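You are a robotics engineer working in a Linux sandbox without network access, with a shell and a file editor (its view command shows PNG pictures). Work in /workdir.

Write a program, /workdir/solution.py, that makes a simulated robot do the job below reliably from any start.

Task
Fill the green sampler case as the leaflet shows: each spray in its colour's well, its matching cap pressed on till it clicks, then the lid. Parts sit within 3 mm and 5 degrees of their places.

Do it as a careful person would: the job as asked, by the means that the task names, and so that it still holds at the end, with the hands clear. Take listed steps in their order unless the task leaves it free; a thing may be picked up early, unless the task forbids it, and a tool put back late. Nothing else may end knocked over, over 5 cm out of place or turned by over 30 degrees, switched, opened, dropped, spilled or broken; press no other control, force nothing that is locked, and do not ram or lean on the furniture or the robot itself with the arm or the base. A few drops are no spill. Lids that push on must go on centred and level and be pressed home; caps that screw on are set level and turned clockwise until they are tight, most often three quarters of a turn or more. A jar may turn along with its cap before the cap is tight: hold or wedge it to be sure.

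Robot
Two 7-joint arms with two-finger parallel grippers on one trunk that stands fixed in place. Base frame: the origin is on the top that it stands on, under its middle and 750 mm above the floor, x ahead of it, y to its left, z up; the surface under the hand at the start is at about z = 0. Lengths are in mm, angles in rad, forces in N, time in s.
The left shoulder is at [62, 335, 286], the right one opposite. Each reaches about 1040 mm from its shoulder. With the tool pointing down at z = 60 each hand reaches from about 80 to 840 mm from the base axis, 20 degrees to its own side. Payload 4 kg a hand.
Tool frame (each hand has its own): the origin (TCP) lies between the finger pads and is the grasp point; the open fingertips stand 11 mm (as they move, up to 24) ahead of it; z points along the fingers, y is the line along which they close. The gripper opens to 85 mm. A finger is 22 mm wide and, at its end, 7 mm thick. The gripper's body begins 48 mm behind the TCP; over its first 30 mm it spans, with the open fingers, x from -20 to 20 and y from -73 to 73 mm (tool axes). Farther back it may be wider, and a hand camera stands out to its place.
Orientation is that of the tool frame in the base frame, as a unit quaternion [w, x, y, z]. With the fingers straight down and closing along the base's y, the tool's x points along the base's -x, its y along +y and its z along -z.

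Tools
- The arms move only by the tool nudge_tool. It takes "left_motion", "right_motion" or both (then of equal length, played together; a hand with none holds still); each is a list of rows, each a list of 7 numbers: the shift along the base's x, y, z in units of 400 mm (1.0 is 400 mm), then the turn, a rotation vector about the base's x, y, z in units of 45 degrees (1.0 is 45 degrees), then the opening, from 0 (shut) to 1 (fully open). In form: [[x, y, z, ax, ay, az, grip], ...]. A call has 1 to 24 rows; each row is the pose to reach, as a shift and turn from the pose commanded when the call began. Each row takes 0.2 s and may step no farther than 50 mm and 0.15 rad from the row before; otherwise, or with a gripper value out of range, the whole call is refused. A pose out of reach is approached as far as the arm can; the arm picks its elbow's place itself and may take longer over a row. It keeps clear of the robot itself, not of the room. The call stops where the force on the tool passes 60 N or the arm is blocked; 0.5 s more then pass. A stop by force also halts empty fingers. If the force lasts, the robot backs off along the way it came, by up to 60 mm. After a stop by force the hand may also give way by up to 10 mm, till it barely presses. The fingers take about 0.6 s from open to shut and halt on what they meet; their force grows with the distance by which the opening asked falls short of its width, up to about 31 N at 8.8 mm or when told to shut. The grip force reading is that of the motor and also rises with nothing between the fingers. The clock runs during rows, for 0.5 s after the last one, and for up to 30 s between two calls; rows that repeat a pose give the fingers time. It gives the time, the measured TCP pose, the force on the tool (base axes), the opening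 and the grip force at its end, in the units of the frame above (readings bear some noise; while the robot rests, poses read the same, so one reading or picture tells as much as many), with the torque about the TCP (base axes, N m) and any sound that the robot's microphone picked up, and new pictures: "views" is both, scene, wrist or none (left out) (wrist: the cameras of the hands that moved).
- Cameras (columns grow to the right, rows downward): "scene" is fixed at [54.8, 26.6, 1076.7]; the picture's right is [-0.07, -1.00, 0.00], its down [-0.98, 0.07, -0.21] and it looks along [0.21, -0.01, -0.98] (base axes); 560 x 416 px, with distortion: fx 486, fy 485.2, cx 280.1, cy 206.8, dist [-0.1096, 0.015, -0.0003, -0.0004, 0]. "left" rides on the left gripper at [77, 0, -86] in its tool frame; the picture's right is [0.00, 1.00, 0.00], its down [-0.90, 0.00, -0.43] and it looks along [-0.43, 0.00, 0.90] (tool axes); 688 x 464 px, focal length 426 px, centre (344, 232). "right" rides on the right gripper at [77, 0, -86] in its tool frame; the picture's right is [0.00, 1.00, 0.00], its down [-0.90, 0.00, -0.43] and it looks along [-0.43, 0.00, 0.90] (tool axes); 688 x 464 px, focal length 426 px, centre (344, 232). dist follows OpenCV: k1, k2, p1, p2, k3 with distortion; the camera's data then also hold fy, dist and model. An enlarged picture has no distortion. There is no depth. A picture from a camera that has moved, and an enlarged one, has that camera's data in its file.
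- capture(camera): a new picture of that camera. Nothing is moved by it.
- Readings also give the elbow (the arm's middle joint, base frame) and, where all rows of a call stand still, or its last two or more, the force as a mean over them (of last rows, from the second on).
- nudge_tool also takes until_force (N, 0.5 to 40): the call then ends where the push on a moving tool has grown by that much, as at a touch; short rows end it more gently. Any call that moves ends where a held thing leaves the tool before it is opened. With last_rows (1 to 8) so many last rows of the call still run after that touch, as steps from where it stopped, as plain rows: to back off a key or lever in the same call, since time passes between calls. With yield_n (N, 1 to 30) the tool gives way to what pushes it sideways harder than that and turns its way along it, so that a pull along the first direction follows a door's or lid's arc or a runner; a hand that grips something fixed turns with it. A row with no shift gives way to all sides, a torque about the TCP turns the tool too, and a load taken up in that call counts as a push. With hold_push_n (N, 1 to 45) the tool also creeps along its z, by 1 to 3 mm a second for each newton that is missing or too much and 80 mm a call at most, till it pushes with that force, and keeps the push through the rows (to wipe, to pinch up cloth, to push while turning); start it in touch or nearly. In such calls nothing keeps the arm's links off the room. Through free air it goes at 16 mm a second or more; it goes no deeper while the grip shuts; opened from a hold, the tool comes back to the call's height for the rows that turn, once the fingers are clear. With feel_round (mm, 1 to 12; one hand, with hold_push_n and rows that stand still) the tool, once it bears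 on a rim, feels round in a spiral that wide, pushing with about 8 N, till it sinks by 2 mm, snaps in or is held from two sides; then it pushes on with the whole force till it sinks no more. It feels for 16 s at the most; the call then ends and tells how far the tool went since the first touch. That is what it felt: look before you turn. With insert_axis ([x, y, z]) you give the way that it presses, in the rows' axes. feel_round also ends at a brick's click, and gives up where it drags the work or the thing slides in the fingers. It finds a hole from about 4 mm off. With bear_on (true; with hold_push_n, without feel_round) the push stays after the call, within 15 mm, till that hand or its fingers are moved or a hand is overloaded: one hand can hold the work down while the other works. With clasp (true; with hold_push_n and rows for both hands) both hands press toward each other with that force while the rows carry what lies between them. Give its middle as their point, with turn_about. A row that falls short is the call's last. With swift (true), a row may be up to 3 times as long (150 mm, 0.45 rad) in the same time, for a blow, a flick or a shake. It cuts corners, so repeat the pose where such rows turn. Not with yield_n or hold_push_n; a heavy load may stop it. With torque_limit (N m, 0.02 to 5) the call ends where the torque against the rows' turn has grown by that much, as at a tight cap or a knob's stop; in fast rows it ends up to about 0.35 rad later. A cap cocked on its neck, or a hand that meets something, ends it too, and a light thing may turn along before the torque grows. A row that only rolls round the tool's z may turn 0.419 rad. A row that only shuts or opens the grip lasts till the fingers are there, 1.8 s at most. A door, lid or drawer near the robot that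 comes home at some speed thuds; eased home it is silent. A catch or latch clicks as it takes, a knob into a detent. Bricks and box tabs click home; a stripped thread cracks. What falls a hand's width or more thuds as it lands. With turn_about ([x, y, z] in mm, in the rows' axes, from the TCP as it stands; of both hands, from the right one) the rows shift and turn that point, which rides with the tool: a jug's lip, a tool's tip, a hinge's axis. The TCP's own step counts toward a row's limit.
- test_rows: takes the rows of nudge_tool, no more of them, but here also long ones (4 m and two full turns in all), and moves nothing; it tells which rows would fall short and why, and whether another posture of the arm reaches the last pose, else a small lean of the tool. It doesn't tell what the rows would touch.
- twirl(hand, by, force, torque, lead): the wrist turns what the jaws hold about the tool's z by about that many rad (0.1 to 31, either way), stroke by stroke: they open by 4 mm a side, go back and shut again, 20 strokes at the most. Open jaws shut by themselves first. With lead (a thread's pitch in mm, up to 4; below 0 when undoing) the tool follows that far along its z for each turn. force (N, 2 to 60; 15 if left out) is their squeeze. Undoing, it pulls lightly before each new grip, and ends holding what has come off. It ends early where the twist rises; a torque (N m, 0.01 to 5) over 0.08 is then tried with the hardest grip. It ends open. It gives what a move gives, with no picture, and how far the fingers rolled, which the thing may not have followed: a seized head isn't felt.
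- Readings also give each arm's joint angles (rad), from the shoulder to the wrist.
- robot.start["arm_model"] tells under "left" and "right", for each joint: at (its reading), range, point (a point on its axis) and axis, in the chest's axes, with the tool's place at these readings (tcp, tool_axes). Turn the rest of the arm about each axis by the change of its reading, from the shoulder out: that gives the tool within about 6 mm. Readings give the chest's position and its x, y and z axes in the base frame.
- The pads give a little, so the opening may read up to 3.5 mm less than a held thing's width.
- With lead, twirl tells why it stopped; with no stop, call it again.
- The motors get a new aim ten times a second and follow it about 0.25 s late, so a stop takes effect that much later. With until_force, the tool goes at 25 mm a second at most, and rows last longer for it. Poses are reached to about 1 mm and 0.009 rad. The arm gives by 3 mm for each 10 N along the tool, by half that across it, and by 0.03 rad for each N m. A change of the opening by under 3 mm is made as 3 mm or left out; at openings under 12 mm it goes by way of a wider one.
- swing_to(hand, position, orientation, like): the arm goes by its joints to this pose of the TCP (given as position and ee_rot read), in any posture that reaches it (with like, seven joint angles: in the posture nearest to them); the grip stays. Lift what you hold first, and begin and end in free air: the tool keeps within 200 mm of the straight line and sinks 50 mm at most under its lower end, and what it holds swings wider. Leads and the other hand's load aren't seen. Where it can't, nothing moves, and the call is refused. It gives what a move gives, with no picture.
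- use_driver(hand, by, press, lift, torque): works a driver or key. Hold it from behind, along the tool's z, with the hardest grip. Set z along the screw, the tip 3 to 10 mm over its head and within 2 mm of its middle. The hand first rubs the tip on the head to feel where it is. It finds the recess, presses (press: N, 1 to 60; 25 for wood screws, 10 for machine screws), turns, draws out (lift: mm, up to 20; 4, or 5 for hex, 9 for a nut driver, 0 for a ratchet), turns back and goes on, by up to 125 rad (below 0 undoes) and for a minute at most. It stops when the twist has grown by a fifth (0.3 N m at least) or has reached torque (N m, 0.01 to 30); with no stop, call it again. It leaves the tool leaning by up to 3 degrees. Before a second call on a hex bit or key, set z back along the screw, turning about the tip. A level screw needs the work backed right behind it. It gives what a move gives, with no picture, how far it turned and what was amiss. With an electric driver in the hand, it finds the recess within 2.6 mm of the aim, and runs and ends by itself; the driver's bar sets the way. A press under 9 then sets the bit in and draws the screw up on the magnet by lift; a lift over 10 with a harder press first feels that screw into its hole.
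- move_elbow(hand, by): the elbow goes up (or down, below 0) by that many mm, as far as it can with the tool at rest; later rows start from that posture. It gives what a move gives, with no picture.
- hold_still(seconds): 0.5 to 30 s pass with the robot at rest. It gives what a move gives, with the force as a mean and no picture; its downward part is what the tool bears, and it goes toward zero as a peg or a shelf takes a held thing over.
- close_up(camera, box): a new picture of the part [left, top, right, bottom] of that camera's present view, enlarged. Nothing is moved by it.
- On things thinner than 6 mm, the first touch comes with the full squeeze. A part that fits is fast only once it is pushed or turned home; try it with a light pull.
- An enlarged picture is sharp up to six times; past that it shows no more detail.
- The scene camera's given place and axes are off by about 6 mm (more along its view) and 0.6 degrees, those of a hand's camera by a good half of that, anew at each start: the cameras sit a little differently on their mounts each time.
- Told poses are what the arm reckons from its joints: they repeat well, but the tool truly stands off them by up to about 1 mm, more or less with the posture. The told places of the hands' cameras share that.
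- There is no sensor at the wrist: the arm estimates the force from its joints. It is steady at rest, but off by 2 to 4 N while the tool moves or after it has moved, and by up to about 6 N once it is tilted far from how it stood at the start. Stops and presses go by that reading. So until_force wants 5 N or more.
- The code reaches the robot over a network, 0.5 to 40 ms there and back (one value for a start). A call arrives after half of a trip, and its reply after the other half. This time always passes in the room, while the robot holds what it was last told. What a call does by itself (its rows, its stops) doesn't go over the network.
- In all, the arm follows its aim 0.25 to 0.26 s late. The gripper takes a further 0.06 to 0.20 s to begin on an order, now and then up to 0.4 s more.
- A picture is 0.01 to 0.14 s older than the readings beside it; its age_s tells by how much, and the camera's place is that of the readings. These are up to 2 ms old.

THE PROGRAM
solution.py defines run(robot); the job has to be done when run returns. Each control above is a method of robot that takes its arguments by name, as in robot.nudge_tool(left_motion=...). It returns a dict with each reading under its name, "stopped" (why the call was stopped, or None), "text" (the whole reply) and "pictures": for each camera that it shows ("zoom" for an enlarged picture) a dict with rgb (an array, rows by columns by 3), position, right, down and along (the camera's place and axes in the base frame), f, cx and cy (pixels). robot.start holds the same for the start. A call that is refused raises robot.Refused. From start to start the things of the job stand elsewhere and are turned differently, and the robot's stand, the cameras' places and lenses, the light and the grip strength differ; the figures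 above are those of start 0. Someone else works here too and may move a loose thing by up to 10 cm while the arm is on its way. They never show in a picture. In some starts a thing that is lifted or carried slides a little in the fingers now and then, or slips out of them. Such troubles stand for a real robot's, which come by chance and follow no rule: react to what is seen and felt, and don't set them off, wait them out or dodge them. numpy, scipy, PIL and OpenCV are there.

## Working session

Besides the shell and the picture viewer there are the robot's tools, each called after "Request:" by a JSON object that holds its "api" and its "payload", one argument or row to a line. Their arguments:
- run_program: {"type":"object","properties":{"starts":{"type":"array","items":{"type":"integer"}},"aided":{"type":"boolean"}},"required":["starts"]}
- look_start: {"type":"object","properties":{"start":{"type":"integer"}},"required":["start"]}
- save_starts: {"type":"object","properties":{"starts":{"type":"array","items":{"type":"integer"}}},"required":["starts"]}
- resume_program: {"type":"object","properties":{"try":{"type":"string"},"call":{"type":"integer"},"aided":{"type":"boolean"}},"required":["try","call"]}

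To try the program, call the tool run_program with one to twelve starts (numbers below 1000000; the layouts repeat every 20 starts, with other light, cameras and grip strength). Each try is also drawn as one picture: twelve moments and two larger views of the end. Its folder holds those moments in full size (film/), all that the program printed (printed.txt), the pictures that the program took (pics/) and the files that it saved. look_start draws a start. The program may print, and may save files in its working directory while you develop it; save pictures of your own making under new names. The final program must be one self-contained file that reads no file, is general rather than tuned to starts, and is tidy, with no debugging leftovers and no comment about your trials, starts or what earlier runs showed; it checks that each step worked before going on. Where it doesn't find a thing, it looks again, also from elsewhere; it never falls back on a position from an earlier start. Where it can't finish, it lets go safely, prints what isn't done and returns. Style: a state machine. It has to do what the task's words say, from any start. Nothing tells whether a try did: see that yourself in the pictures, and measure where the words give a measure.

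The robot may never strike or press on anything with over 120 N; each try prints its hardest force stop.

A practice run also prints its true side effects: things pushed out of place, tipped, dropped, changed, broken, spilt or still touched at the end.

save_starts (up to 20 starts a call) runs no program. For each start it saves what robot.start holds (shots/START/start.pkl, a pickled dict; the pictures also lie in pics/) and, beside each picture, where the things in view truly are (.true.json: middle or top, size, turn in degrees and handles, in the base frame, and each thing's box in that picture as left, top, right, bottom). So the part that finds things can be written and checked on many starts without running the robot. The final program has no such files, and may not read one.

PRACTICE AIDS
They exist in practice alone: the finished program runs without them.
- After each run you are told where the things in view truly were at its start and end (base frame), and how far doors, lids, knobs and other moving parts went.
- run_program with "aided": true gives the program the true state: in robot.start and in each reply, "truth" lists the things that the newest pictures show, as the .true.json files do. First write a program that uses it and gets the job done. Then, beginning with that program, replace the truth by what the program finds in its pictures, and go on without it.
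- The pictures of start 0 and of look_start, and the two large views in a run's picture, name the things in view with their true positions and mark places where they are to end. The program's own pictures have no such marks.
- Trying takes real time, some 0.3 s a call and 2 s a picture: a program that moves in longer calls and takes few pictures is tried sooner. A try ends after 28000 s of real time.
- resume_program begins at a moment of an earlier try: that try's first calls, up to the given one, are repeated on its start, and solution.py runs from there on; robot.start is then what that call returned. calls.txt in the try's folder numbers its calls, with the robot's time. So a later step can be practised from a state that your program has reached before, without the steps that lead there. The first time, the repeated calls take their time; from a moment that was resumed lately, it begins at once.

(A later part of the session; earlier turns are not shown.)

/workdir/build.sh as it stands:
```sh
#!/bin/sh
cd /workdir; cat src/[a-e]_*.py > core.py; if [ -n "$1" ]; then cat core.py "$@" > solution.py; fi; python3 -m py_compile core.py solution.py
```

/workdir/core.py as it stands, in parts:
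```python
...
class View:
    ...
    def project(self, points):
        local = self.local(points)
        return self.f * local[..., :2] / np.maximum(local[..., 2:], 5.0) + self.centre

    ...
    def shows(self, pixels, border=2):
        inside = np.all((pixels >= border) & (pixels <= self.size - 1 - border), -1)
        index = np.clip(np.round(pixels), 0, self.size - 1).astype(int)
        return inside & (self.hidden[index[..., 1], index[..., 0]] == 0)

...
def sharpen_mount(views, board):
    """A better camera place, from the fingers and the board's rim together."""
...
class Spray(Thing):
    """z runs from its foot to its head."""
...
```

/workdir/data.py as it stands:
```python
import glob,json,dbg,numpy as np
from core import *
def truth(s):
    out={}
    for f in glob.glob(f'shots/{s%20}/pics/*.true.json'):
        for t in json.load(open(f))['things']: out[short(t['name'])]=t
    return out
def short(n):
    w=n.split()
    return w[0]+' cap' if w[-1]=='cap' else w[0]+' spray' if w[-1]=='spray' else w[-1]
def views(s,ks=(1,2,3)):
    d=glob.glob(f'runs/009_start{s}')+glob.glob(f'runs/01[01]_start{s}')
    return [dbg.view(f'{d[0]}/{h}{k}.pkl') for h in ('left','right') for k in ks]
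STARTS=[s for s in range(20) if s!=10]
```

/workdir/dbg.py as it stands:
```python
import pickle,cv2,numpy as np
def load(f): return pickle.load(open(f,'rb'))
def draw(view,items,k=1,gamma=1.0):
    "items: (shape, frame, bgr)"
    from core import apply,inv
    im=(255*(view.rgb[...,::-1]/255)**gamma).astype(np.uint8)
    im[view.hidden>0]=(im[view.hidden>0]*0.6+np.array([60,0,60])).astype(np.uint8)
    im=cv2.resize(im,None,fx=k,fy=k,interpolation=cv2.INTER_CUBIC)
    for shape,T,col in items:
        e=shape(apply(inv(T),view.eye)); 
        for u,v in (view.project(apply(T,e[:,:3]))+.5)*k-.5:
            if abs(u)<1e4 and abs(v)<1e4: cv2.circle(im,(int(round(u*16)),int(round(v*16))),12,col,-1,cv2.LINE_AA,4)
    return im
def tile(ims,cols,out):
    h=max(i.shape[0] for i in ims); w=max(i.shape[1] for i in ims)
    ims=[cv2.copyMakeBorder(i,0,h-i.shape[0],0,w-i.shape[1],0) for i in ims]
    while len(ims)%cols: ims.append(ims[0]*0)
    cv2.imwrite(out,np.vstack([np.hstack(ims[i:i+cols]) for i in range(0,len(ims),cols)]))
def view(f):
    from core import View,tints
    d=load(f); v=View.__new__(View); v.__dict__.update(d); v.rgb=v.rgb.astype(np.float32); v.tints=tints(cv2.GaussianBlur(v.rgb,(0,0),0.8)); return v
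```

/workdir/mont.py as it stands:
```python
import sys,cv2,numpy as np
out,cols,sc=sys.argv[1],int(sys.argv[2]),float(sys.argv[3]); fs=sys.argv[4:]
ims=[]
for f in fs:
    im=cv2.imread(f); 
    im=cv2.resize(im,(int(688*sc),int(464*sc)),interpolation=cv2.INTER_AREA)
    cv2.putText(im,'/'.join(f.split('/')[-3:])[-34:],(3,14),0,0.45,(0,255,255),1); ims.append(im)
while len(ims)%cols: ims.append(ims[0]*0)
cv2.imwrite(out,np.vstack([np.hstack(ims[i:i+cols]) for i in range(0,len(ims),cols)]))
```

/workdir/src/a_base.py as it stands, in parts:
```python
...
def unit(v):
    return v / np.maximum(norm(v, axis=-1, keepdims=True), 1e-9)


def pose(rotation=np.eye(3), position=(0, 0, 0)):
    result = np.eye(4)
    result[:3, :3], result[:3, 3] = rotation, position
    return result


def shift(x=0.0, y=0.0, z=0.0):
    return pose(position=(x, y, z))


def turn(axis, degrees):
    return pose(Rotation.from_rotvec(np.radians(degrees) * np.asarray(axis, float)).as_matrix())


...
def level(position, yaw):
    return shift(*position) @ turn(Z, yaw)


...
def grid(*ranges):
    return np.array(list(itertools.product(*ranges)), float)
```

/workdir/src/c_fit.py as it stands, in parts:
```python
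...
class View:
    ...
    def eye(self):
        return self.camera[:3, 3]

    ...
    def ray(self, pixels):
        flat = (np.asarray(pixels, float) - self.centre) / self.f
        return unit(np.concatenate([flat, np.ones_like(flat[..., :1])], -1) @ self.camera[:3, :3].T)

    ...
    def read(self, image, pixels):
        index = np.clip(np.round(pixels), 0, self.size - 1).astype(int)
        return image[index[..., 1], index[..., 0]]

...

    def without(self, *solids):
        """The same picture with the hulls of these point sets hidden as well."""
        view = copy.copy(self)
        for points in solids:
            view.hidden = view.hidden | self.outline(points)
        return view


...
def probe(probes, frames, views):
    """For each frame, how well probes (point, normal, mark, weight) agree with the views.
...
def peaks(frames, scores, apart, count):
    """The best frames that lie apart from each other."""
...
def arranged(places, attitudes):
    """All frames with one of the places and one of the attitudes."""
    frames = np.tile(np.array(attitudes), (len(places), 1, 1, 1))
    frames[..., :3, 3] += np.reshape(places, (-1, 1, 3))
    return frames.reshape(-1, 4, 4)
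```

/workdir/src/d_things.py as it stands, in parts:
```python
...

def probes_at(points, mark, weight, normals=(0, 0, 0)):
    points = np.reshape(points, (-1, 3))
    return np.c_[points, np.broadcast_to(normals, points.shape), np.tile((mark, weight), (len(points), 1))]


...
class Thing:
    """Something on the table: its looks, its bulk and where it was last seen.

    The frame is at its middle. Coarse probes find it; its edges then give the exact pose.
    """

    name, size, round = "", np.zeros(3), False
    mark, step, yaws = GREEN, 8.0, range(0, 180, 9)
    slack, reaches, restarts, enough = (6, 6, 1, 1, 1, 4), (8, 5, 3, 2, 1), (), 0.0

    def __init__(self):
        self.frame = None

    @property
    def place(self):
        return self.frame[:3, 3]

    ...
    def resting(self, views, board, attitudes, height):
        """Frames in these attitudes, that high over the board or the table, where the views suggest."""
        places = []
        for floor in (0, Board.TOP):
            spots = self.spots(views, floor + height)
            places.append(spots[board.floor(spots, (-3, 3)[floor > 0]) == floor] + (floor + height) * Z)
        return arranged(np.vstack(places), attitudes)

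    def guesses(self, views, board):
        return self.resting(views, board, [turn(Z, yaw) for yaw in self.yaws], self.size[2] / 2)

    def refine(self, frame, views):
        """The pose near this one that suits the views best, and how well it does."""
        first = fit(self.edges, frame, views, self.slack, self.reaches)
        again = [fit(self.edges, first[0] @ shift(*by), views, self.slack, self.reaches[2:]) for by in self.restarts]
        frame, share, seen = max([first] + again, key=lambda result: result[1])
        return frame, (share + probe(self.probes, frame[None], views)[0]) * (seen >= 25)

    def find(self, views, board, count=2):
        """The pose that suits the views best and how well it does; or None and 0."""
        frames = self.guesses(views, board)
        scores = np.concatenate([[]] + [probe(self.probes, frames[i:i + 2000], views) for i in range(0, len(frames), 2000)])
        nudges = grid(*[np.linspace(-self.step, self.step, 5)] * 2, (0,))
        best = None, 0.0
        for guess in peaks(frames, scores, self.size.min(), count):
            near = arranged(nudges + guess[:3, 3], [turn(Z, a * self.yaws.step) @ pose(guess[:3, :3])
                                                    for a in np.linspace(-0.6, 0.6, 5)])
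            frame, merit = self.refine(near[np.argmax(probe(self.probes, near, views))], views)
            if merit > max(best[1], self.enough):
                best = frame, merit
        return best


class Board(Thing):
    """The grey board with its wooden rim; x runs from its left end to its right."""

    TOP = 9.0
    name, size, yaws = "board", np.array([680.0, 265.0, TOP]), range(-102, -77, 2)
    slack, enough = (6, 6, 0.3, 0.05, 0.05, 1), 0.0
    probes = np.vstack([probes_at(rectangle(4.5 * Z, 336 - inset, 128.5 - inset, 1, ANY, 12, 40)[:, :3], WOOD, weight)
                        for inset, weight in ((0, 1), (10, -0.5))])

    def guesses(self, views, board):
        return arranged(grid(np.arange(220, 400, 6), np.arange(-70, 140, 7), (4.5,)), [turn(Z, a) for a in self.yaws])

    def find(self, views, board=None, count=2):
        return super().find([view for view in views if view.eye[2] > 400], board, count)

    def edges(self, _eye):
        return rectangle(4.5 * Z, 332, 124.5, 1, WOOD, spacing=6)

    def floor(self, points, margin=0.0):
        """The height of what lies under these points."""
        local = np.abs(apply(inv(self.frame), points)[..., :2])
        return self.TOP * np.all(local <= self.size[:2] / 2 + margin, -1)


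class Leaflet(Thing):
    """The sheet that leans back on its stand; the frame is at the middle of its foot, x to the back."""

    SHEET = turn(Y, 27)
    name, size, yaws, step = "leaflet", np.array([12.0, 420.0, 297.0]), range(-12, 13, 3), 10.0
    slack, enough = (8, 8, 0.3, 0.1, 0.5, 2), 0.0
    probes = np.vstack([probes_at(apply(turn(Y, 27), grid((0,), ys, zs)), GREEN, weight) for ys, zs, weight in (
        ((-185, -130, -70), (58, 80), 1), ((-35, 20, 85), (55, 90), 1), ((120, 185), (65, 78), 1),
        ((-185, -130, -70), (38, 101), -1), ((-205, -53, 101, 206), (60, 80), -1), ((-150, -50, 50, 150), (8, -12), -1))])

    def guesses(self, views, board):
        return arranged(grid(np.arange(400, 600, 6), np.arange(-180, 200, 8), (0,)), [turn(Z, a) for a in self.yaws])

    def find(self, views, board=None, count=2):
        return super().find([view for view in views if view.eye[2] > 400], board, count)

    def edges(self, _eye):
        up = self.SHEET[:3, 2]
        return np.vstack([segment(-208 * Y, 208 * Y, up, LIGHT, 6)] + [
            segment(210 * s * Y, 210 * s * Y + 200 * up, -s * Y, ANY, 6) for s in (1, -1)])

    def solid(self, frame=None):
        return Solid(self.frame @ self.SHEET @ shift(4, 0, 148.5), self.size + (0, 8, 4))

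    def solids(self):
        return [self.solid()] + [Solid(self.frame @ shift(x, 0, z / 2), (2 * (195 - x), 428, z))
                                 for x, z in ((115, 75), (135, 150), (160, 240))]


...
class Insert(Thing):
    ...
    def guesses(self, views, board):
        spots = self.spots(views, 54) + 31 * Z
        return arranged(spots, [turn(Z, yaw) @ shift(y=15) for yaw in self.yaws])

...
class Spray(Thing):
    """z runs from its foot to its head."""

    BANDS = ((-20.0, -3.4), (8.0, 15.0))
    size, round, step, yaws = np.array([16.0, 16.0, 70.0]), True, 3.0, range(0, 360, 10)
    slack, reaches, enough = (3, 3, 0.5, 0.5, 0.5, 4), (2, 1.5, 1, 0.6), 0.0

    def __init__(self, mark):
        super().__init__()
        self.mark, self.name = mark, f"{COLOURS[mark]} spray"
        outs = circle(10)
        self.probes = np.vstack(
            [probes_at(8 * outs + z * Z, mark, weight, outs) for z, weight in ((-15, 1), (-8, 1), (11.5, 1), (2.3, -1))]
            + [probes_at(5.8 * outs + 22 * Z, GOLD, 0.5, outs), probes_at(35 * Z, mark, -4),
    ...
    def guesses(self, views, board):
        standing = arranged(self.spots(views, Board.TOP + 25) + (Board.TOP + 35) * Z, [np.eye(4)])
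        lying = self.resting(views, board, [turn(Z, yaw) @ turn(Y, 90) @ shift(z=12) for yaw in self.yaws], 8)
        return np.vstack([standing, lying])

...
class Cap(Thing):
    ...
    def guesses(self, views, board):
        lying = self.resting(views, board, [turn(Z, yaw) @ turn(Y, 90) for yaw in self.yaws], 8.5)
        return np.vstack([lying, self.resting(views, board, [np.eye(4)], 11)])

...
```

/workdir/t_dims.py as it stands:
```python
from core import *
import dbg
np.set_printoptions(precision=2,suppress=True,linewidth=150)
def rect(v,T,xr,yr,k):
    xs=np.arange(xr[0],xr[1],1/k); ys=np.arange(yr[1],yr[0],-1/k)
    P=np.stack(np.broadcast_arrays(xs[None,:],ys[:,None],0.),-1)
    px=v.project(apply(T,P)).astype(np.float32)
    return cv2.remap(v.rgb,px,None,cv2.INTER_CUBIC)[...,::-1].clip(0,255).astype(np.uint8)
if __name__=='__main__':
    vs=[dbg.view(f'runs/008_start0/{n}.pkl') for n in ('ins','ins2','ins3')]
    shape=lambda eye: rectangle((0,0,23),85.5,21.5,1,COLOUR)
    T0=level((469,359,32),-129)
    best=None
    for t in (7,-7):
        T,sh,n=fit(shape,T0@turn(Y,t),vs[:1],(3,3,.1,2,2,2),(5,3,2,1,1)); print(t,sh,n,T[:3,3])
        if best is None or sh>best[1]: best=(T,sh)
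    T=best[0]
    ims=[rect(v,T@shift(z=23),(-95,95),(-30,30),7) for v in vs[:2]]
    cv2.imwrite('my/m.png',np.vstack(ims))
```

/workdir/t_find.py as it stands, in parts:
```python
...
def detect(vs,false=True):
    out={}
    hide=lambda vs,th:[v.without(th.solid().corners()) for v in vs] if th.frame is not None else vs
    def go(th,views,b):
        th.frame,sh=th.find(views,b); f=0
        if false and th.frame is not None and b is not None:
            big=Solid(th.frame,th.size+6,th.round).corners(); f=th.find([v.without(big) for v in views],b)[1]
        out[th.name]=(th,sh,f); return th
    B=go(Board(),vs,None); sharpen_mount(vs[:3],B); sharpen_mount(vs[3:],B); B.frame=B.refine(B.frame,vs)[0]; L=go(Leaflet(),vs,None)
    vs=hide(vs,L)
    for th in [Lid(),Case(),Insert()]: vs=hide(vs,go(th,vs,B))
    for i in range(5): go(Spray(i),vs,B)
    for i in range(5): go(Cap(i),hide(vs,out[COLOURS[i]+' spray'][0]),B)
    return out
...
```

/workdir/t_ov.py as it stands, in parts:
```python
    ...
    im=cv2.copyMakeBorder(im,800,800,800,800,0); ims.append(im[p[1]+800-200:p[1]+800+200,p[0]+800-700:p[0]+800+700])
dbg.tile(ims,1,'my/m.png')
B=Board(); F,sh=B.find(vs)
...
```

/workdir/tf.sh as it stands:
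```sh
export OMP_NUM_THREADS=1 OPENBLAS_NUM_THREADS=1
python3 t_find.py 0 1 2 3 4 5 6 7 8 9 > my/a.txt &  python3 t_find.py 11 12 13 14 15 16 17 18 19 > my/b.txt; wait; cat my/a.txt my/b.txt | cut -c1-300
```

```bash
cd /workdir && python3 - <<'E'
s=open('src/c_fit.py').read()
s=s.replace('''    def without(self, *solids):''','''    def steep(self, degrees=42):
        """The same picture without the parts that look across the table, where things hide each other."""
        view = copy.copy(self)
        pixels = np.stack(np.meshgrid(*map(np.arange, self.size)), -1)
        view.hidden = self.hidden | (self.ray(pixels)[..., 2] > -np.cos(np.radians(degrees)))
        return view

    def without(self, *solids):''')
open('src/c_fit.py','w').write(s)
s=open('src/d_things.py').read()
i=s.index('    def find(self, views, board, count=2)'); j=s.index('class Board(')
s=s[:i]+'''    def find(self, views, board):
        """The pose that suits the views best and how well it does; or None and 0."""
        nudges = grid(*[np.linspace(-self.step, self.step, 5)] * 2, (0,))
        best = None, 0.0
        for frames, enough in self.guesses(views, board):
            scores = [probe(self.probes, frames[i:i + 2000], views) for i in range(0, len(frames), 2000)]
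            for guess in peaks(frames, np.concatenate([[]] + scores), self.size.min(), 2):
                near = arranged(nudges + guess[:3, 3], [turn(Z, a * self.yaws.step) @ pose(guess[:3, :3])
                                                        for a in np.linspace(-0.6, 0.6, 5)])
                frame, merit = self.refine(near[np.argmax(probe(self.probes, near, views))], views)
                if merit > max(best[1], enough):
                    best = frame, merit
        return best


'''+s[j:]
s=s.replace('''    def guesses(self, views, board):
        return self.resting(views, board, [turn(Z, yaw) for yaw in self.yaws], self.size[2] / 2)''','''    def guesses(self, views, board):
        """Families of frames to try, each with the merit that one of them has to reach."""
        return [(self.resting(views, board, [turn(Z, yaw) for yaw in self.yaws], self.size[2] / 2), E1)]''')
s=s.replace("slack, reaches, restarts, enough = (6, 6, 1, 1, 1, 4), (8, 5, 3, 2, 1), (), 0.0","slack, reaches, restarts = (6, 6, 1, 1, 1, 4), (8, 5, 3, 2, 1), ()")
s=s.replace("slack, enough = (6, 6, 0.3, 0.05, 0.05, 1), 0.0","slack = (6, 6, 0.3, 0.05, 0.05, 1)").replace("slack, enough = (8, 8, 0.3, 0.1, 0.5, 2), 0.0","slack = (8, 8, 0.3, 0.1, 0.5, 2)")
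s=s.replace("slack, reaches, enough = (3, 3, 0.5, 0.5, 0.5, 4), (2, 1.5, 1, 0.6), 0.0","slack, reaches = (3, 3, 0.5, 0.5, 0.5, 4), (2, 1.5, 1, 0.6)")
s=s.replace('''        return arranged(grid(np.arange(220, 400, 6), np.arange(-70, 140, 7), (4.5,)), [turn(Z, a) for a in self.yaws])

    def find(self, views, board=None, count=2):
        return super().find([view for view in views if view.eye[2] > 400], board, count)
''','''        places = grid(np.arange(220, 400, 6), np.arange(-70, 140, 7), (4.5,))
        return [(arranged(places, [turn(Z, yaw) for yaw in self.yaws]), 0.8)]
''')
s=s.replace('''        return arranged(grid(np.arange(400, 600, 6), np.arange(-180, 200, 8), (0,)), [turn(Z, a) for a in self.yaws])

    def find(self, views, board=None, count=2):
        return super().find([view for view in views if view.eye[2] > 400], board, count)
''','''        places = grid(np.arange(400, 600, 6), np.arange(-180, 200, 8), (0,))
        return [(arranged(places, [turn(Z, yaw) for yaw in self.yaws]), 1.0)]
''')
s=s.replace("return arranged(spots, [turn(Z, yaw) @ shift(y=15) for yaw in self.yaws])","return [(arranged(spots, [turn(Z, yaw) @ shift(y=15) for yaw in self.yaws]), E1)]")
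s=s.replace("return np.vstack([standing, lying])","return [(standing, E1), (lying, 1.05)]")
s=s.replace("return np.vstack([lying, self.resting(views, board, [np.eye(4)], 11)])","return [(lying, E1), (self.resting(views, board, [np.eye(4)], 11), E1)]")
s=s.replace("def probes_at","E1=0\ndef probes_at",1)
open('src/d_things.py','w').write(s)
s=open('t_find.py').read()
s=s.replace("B=go(Board(),vs,None)","B=go(Board(),vs[::3],None)").replace("L=go(Leaflet(),vs,None)","L=go(Leaflet(),vs[::3],None); vs=[v.steep() for v in vs]")
open('t_find.py','w').write(s)
E
./build.sh; sh tf.sh
```

```text
0
1
2 | blue spray [ -47.9 -430.7    0. ] -0.0 sh0.40 | blue cap [-4.4  6.8 -0.4] 0.0 sh0.81
3
4
5 | lid [-0.7 -1.  -3.3] -0.3 sh1.72 | insert [-2.  -2.1  2.2] 0.7 sh1.26
6 | case [ 0.3 -5.  -0.5] 0.3 sh1.51 | blue spray [   0.2 -519.1   -0. ] -0.1 sh0.57 | blue cap [-9.1  2.5 -0.4] 0.0 sh0.45
7 | blue spray [ -61.9 -558.8   -0. ] -0.1 sh0.48
8
9
board true [1.16, 1.29, 1.46] false [0.0, 0.0, 0.0]
leaflet true [1.46, 1.64, 1.78] false [0.0, 0.0, 0.0]
lid true [1.48, 1.56, 1.65] false [0.71, 0.78, 0.97]
case true [1.39, 1.42, 1.54] false [0.16, 0.33, 0.66]
insert true [1.26, 1.33, 1.41] false [0.0, 0.0, 0.0]
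spray true [0.4, 0.82, 1.04] false [0.47, 0.55, 1.02]
cap true [0.45, 1.37, 1.52] false [0.0, 0.27, 1.16]
11
12 | blue spray [ 209.4 -573.9    0. ] -0.0 sh0.27 | orange spray [-100.6 -514.6   -0. ] -0.0 sh0.39 | orange cap [-9.2 -3.9  0.5] 0.0 sh0.85
13 | orange spray [ -28.9 -488.9   -0. ] -0.1 sh0.50
14
15 | blue cap [-2.7 -0.5 -0.4] 0.1 sh1.58 | orange cap [-2.7 -0.3  0.1] -0.1 sh1.32
16 | orange spray [ 105.4 -561.1   -0. ] -0.2 sh0.59 | orange cap [-1.2  0.8  2. ] 90.0 sh0.96
17 | yellow spray [  88.7 -312.4    0. ] -0.0 sh0.44 | blue spray [  22.4 -610.5   -0. ] -0.1 sh0.45 | yellow cap [-3.5  1.8  2.1] 89.9 sh1.24 | blue cap [-9.7 -4.7 -0.5] 0.0 sh0.92
18
19 | blue spray [  68.6 -481.9   -0. ] -0.1 sh0.58 | blue cap [-5.  -2.6 -0.4] 0.0 sh1.22
board true [1.18, 1.29, 1.39] false [0.0, 0.0, 0.0]
leaflet true [1.63, 1.66, 1.72] false [0.0, 0.0, 0.0]
lid true [1.51, 1.58, 1.65] false [0.8, 0.91, 1.05]
case true [1.35, 1.42, 1.54] false [0.14, 0.32, 0.41]
insert true [1.13, 1.3, 1.41] false [0.0, 0.0, 0.0]
spray true [0.27, 0.53, 0.94] false [0.46, 0.6, 0.91]
cap true [0.85, 1.23, 1.49] false [0.02, 0.32, 1.44]
```

```bash
cd /workdir && cat > t_sp.py <<'E'
from data import *
np.set_printoptions(precision=2,suppress=True,linewidth=170)
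ims=[]
for s in (2,6,12,17):
    vs=views(s); t=truth(s); B=Board(); B.frame=B.find(vs[::3],None)[0]; sharpen_mount(vs[:3],B); sharpen_mount(vs[3:],B); vs=[v.steep() for v in vs]
    for i in (0,3,4):
        sp=Spray(i); F=shift(*t[sp.name]['centre']); G,m=sp.refine(F,vs)
        print(s,sp.name,round(m,2),[round(probe(sp.probes,G[None],[v])[0],2) for v in vs[:3]],(G-F)[:3,3])
    for v in vs[:3]:
        im=dbg.draw(v,[],3); p=(v.project(t['orange spray']['centre'])*3).astype(int)
        im=cv2.copyMakeBorder(im,800,800,800,800,0); ims.append(im[p[1]+800-120:p[1]+800+120,p[0]+800-260:p[0]+800+260])
dbg.tile(ims,3,'my/m.png')
E
python3 t_sp.py
```

```text
2 yellow spray 0.7 [np.float64(-0.17), np.float64(0.19), np.float64(0.11)] [-0.09  1.11  0.08]
2 blue spray 0.62 [np.float64(-0.17), np.float64(0.22), np.float64(0.05)] [-0.23  1.1   0.08]
2 orange spray 0.85 [np.float64(-0.17), np.float64(0.27), np.float64(0.24)] [0.01 0.93 0.11]
6 yellow spray 0.81 [np.float64(-0.12), np.float64(0.31), np.float64(0.22)] [ 0.51 -0.53  0.07]
6 blue spray 0.64 [np.float64(-0.14), np.float64(0.25), np.float64(0.22)] [-0.33 -0.84 -0.09]
6 orange spray 0.97 [np.float64(-0.02), np.float64(0.41), np.float64(0.36)] [ 0.56 -0.71 -0.12]
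12 yellow spray 0.7 [np.float64(-0.15), np.float64(0.28), np.float64(0.16)] [ 0.57 -0.43 -0.06]
12 blue spray 0.48 [np.float64(-0.13), np.float64(0.15), np.float64(0.03)] [-0.34 -0.92  0.  ]
12 orange spray 0.79 [np.float64(0.0), np.float64(0.35), np.float64(0.25)] [ 0.52 -0.74 -0.04]
17 yellow spray 0.84 [np.float64(-0.04), np.float64(0.39), np.float64(0.2)] [-0.9   0.23 -0.14]
17 blue spray 0.72 [np.float64(-0.09), np.float64(0.36), np.float64(0.19)] [-0.96 -0.   -0.09]
17 orange spray 0.81 [np.float64(0.0), np.float64(0.4), np.float64(0.23)] [-1.03  0.18 -0.06]
```

View /workdir/my/m.png

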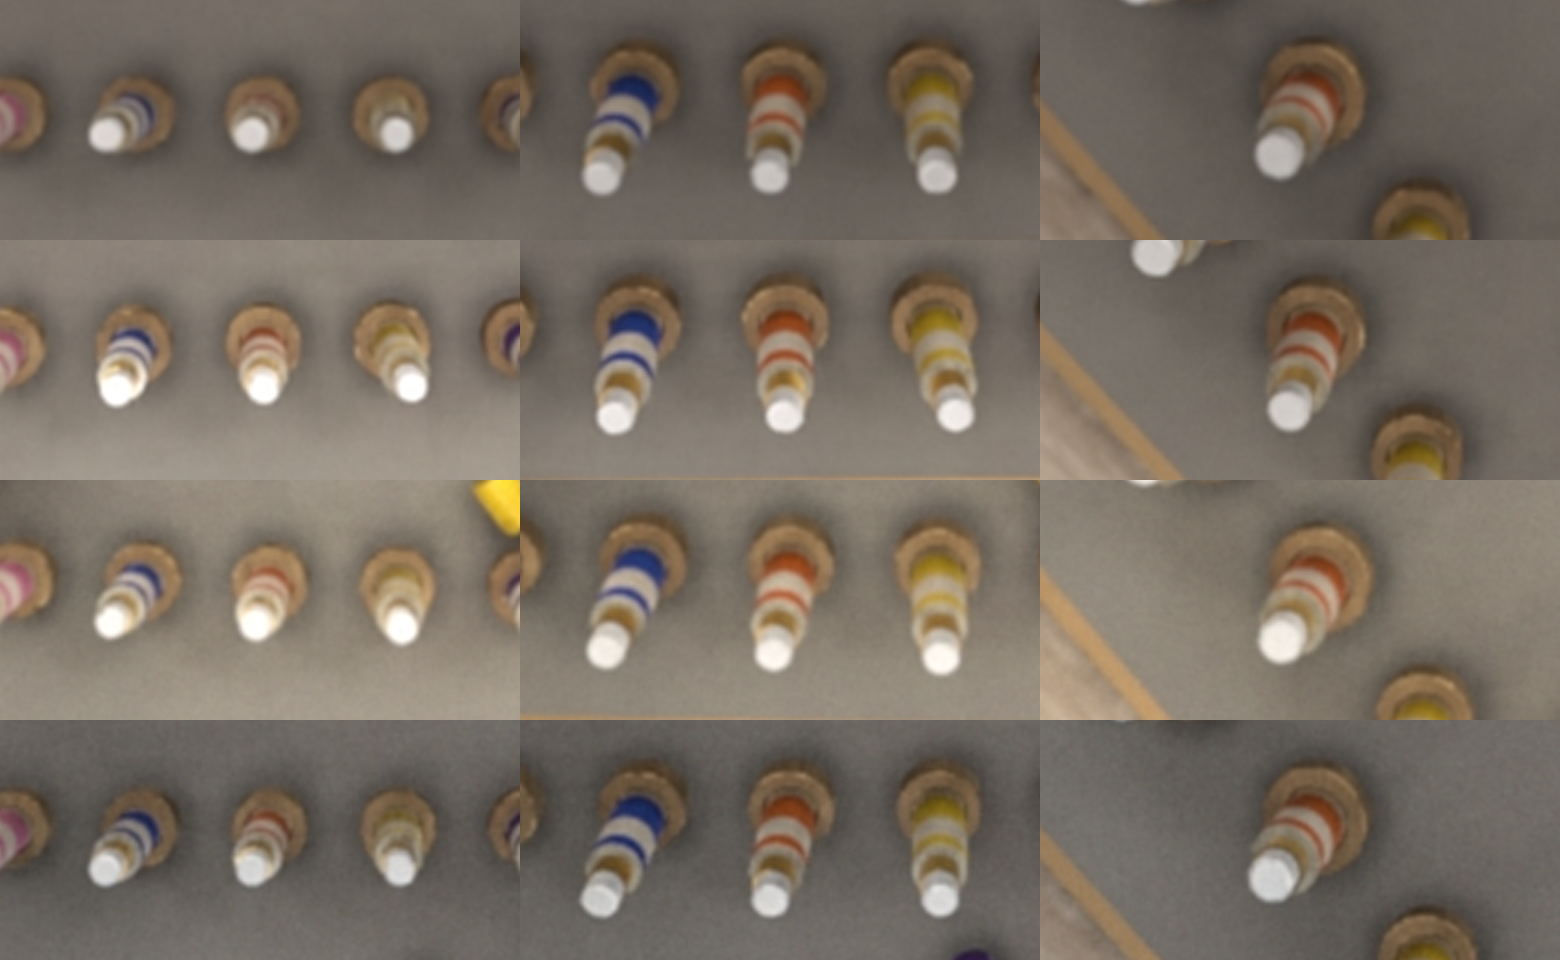

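```bash
cd /workdir && ls runs/002_start0/*.png runs/004_start0/*.png pics 2>/dev/null | head -40
```

```text
runs/002_start0/caps.png
runs/002_start0/film.png
runs/002_start0/leaf.png
runs/002_start0/leafz.png
runs/002_start0/leafz1.png
runs/002_start0/leafz2.png
runs/002_start0/leafz3.png
runs/002_start0/leafz4.png
runs/002_start0/sprays.png
runs/002_start0/sprays2.png
runs/004_start0/film.png

pics:
```

```bash
cd /workdir && python3 mont.py my/m.png 2 1.1 runs/002_start0/leafz{1,2,3,4}.png
```

```text
(no output)
```

View /workdir/my/m.png

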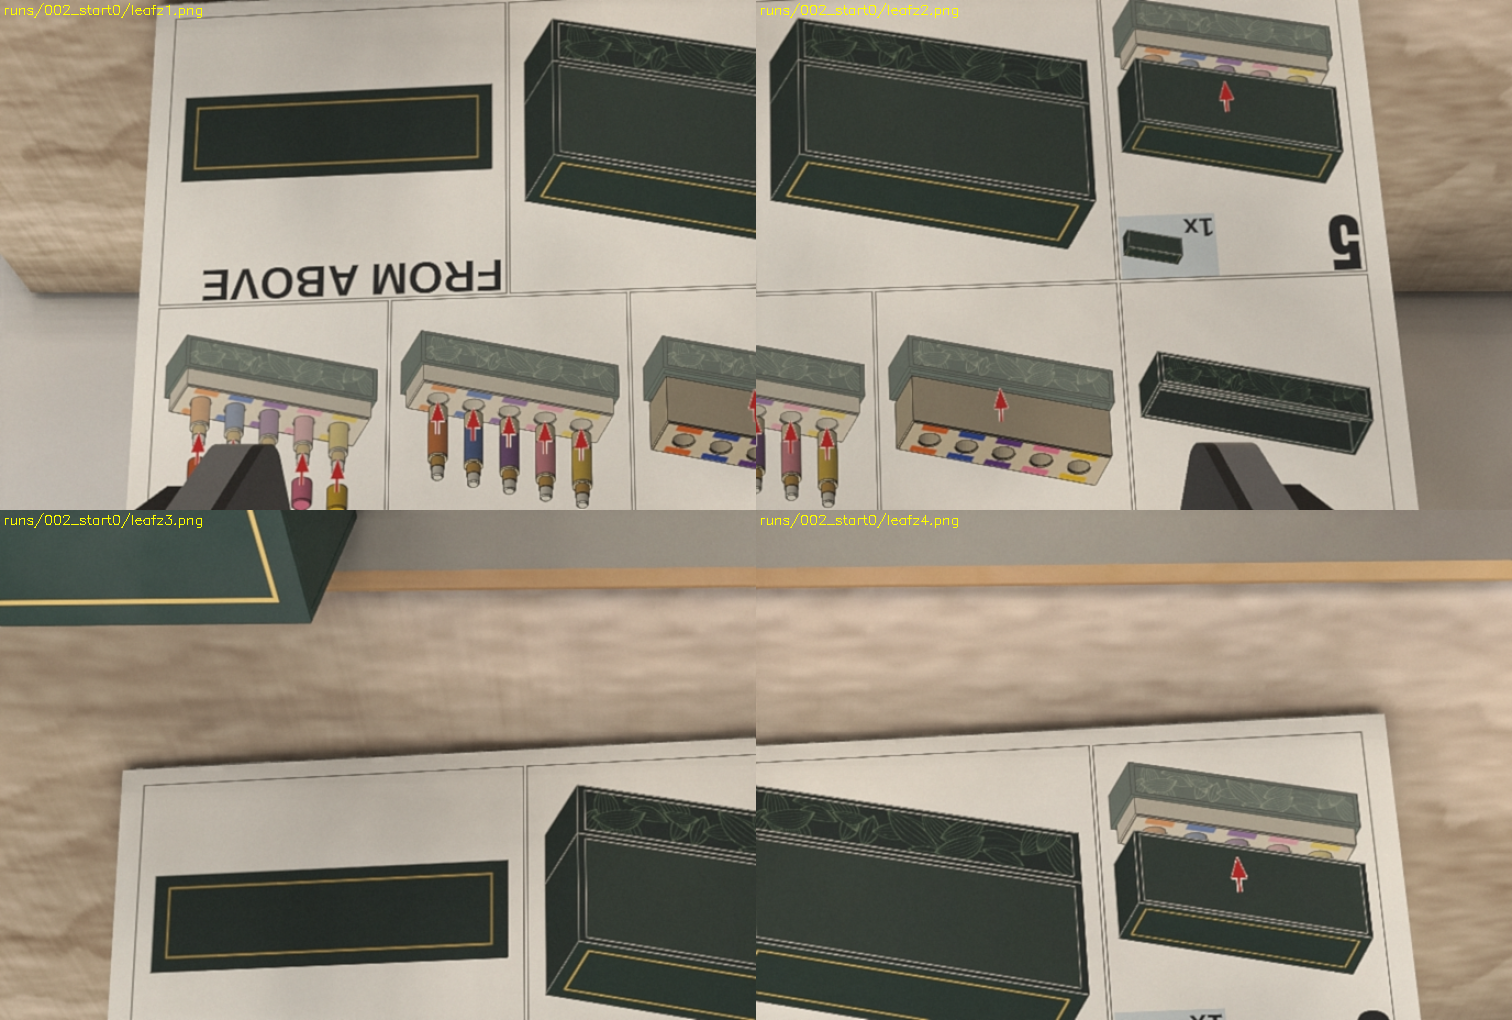

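```bash
cd /workdir && cat > t_lid.py <<'E'
from data import *
from t_dims import rect
ims=[]
for s in (0,1,3,9,13,14,16,19):
    t=truth(s)['lid']; L=level(t['centre'],t['yaw']); vs=views(s,(0,1,2,3)); row=[]
    for side in (0,180):
        F=L@turn(Z,side)@shift(y=-25)@turn(X,90)
        sc=[unit(v.eye-F[:3,3])@F[:3,2]*v.shows(v.project(F[:3,3])) for v in vs]; v=vs[int(np.argmax(sc))]
        im=rect(v,F,(-95,95),(-38,38),2); cv2.putText(im,f'{s} {side} {max(sc):.2f}',(2,12),0,.45,(0,255,255)); ims.append(im)
dbg.tile(ims,4,'my/m.png')
E
python3 t_lid.py
```

```text
(no output)
```

View /workdir/my/m.png

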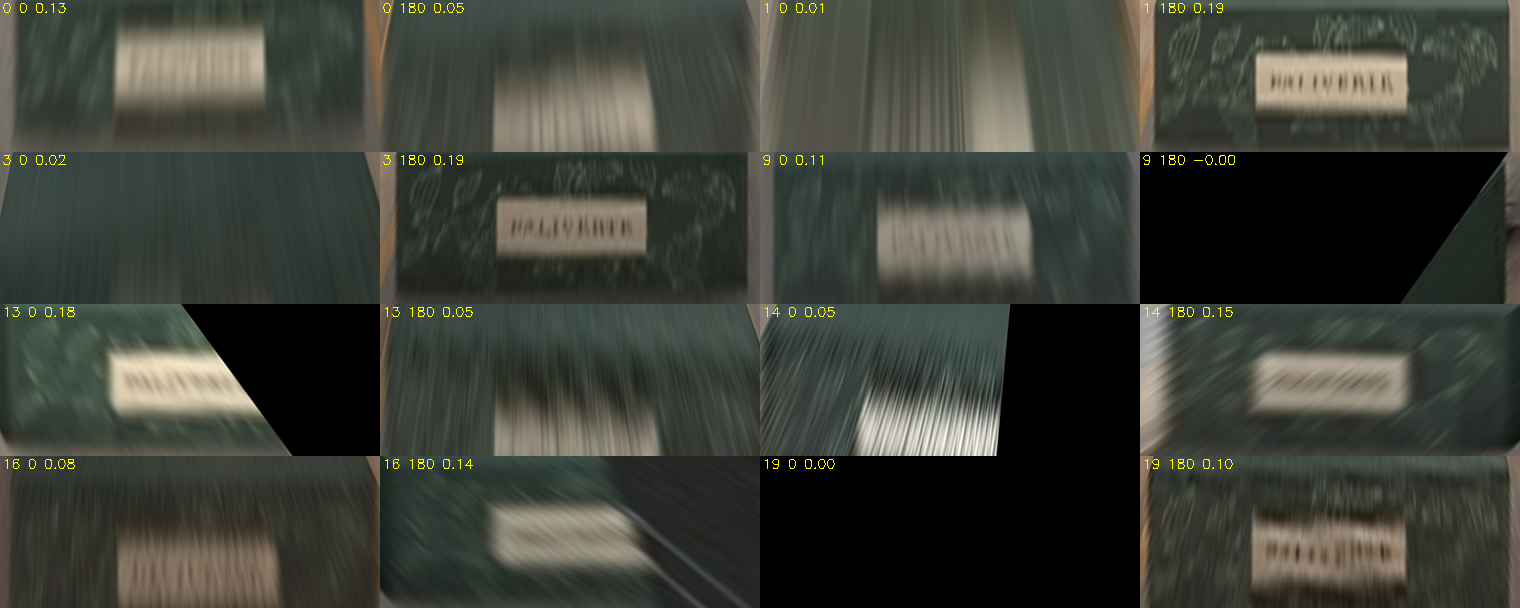

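```bash
cd /workdir; ls -la . src my | head -120; cat build.sh; wc -l src/*
```

```text
.:
total 224
drwxr-xr-x  9 agent agent  4096 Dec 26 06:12 .
drwxr-xr-x 22 root  root   4096 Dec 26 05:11 ..
drwxr-xr-x  2 agent agent  4096 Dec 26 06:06 __pycache__
-rwxr-xr-x  1 agent agent   152 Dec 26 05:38 build.sh
-rw-r--r--  1 agent agent 49598 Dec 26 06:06 core.py
-rw-r--r--  1 agent agent   557 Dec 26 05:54 data.py
-rw-r--r--  1 agent agent  1152 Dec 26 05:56 dbg.py
-rw-r--r--  1 agent agent  2489 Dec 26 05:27 kin0.py
-rw-r--r--  1 agent agent  2948 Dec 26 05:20 lib0.py
-rw-r--r--  1 agent agent   451 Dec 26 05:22 mont.py
drwxr-xr-x  2 agent agent  4096 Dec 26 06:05 my
drwxr-xr-x  2 agent agent  4096 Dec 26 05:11 pics
drwxr-xr-x 32 agent agent  4096 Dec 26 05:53 runs
drwxr-xr-x 22 agent agent  4096 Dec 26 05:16 shots
-rw-r--r--  1 agent agent 32990 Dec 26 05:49 solution.py
drwxr-xr-x  2 agent agent  4096 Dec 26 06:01 src
drwxr-xr-x  3 agent agent  4096 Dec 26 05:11 start0
-rw-r--r--  1 agent agent  2381 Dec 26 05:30 t_ba.py
-rw-r--r--  1 agent agent   613 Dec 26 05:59 t_cal.py
-rw-r--r--  1 agent agent   892 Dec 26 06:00 t_cal2.py
-rw-r--r--  1 agent agent  1452 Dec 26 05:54 t_col.py
-rw-r--r--  1 agent agent   886 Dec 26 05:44 t_dims.py
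-rw-r--r--  1 agent agent  1452 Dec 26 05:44 t_dims2.py
-rw-r--r--  1 agent agent  1344 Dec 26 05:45 t_dims3.py
-rw-r--r--  1 agent agent  1957 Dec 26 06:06 t_find.py
-rw-r--r--  1 agent agent  1869 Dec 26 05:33 t_fing.py
-rw-r--r--  1 agent agent  2823 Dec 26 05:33 t_joint.py
-rw-r--r--  1 agent agent   577 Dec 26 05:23 t_kin.py
-rw-r--r--  1 agent agent   705 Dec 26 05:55 t_leaf.py
-rw-r--r--  1 agent agent   501 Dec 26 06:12 t_lid.py
-rw-r--r--  1 agent agent   844 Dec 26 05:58 t_ov.py
-rw-r--r--  1 agent agent   716 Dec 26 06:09 t_sp.py
-rw-r--r--  1 agent agent   416 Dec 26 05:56 t_tint.py
-rw-r--r--  1 agent agent   199 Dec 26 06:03 tf.sh
-rw-r--r--  1 agent agent  2142 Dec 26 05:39 x_meas.py
-rw-r--r--  1 agent agent  1235 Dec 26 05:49 x_survey.py

my:
total 22932
drwxr-xr-x 2 agent agent    4096 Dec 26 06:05 .
drwxr-xr-x 9 agent agent    4096 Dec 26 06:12 ..
-rw-r--r-- 1 agent agent     278 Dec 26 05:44 Tins.pkl
-rw-r--r-- 1 agent agent 2559836 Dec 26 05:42 a.png
-rw-r--r-- 1 agent agent     721 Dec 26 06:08 a.txt
-rw-r--r-- 1 agent agent 2851528 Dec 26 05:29 b.png
-rw-r--r-- 1 agent agent    1026 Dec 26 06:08 b.txt
-rw-r--r-- 1 agent agent    2694 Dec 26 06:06 found0.pkl
-rw-r--r-- 1 agent agent    2694 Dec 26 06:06 found1.pkl
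-rw-r--r-- 1 agent agent    2694 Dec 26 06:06 found11.pkl
-rw-r--r-- 1 agent agent    2694 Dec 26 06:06 found12.pkl
-rw-r--r-- 1 agent agent    2694 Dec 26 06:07 found13.pkl
-rw-r--r-- 1 agent agent    2694 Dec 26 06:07 found14.pkl
-rw-r--r-- 1 agent agent    2694 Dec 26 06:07 found15.pkl
-rw-r--r-- 1 agent agent    2694 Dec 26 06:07 found16.pkl
-rw-r--r-- 1 agent agent    2694 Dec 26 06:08 found17.pkl
-rw-r--r-- 1 agent agent    2694 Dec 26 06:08 found18.pkl
-rw-r--r-- 1 agent agent    2694 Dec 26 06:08 found19.pkl
-rw-r--r-- 1 agent agent    2694 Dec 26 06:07 found2.pkl
-rw-r--r-- 1 agent agent    2694 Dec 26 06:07 found3.pkl
-rw-r--r-- 1 agent agent    2694 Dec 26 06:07 found4.pkl
-rw-r--r-- 1 agent agent    2694 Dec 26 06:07 found5.pkl
-rw-r--r-- 1 agent agent    2694 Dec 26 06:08 found6.pkl
-rw-r--r-- 1 agent agent    2694 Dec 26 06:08 found7.pkl
-rw-r--r-- 1 agent agent    2694 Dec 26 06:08 found8.pkl
-rw-r--r-- 1 agent agent    2694 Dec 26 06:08 found9.pkl
-rw-r--r-- 1 agent agent  431173 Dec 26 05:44 i3.png
-rw-r--r-- 1 agent agent 1021822 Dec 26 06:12 m.png
-rw-r--r-- 1 agent agent  590044 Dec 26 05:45 m2.png
-rw-r--r-- 1 agent agent 1274035 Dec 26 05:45 m3.png
-rw-r--r-- 1 agent agent 2849262 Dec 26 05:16 sc0.png
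-rw-r--r-- 1 agent agent 2980047 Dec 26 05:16 sc12.png
-rw-r--r-- 1 agent agent 2920094 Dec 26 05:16 sc16.png
-rw-r--r-- 1 agent agent 2960359 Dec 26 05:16 sc4.png
-rw-r--r-- 1 agent agent 2921583 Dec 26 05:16 sc8.png

src:
total 68
drwxr-xr-x 2 agent agent  4096 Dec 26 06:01 .
drwxr-xr-x 9 agent agent  4096 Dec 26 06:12 ..
-rw-r--r-- 1 agent agent  2647 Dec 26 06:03 a_base.py
-rw-r--r-- 1 agent agent  4685 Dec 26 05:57 b_parts.py
-rw-r--r-- 1 agent agent 11446 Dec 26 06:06 c_fit.py
-rw-r--r-- 1 agent agent  2991 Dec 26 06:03 d_see.py
-rw-r--r-- 1 agent agent 12942 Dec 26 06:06 d_things.py
-rw-r--r-- 1 agent agent 14887 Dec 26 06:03 e_arm.py
#!/bin/sh
cd /workdir; cat src/[a-e]_*.py > core.py; if [ -n "$1" ]; then cat core.py "$@" > solution.py; fi; python3 -m py_compile core.py solution.py
   98 src/a_base.py
   95 src/b_parts.py
  243 src/c_fit.py
   54 src/d_see.py
  275 src/d_things.py
  304 src/e_arm.py
 1069 total
```

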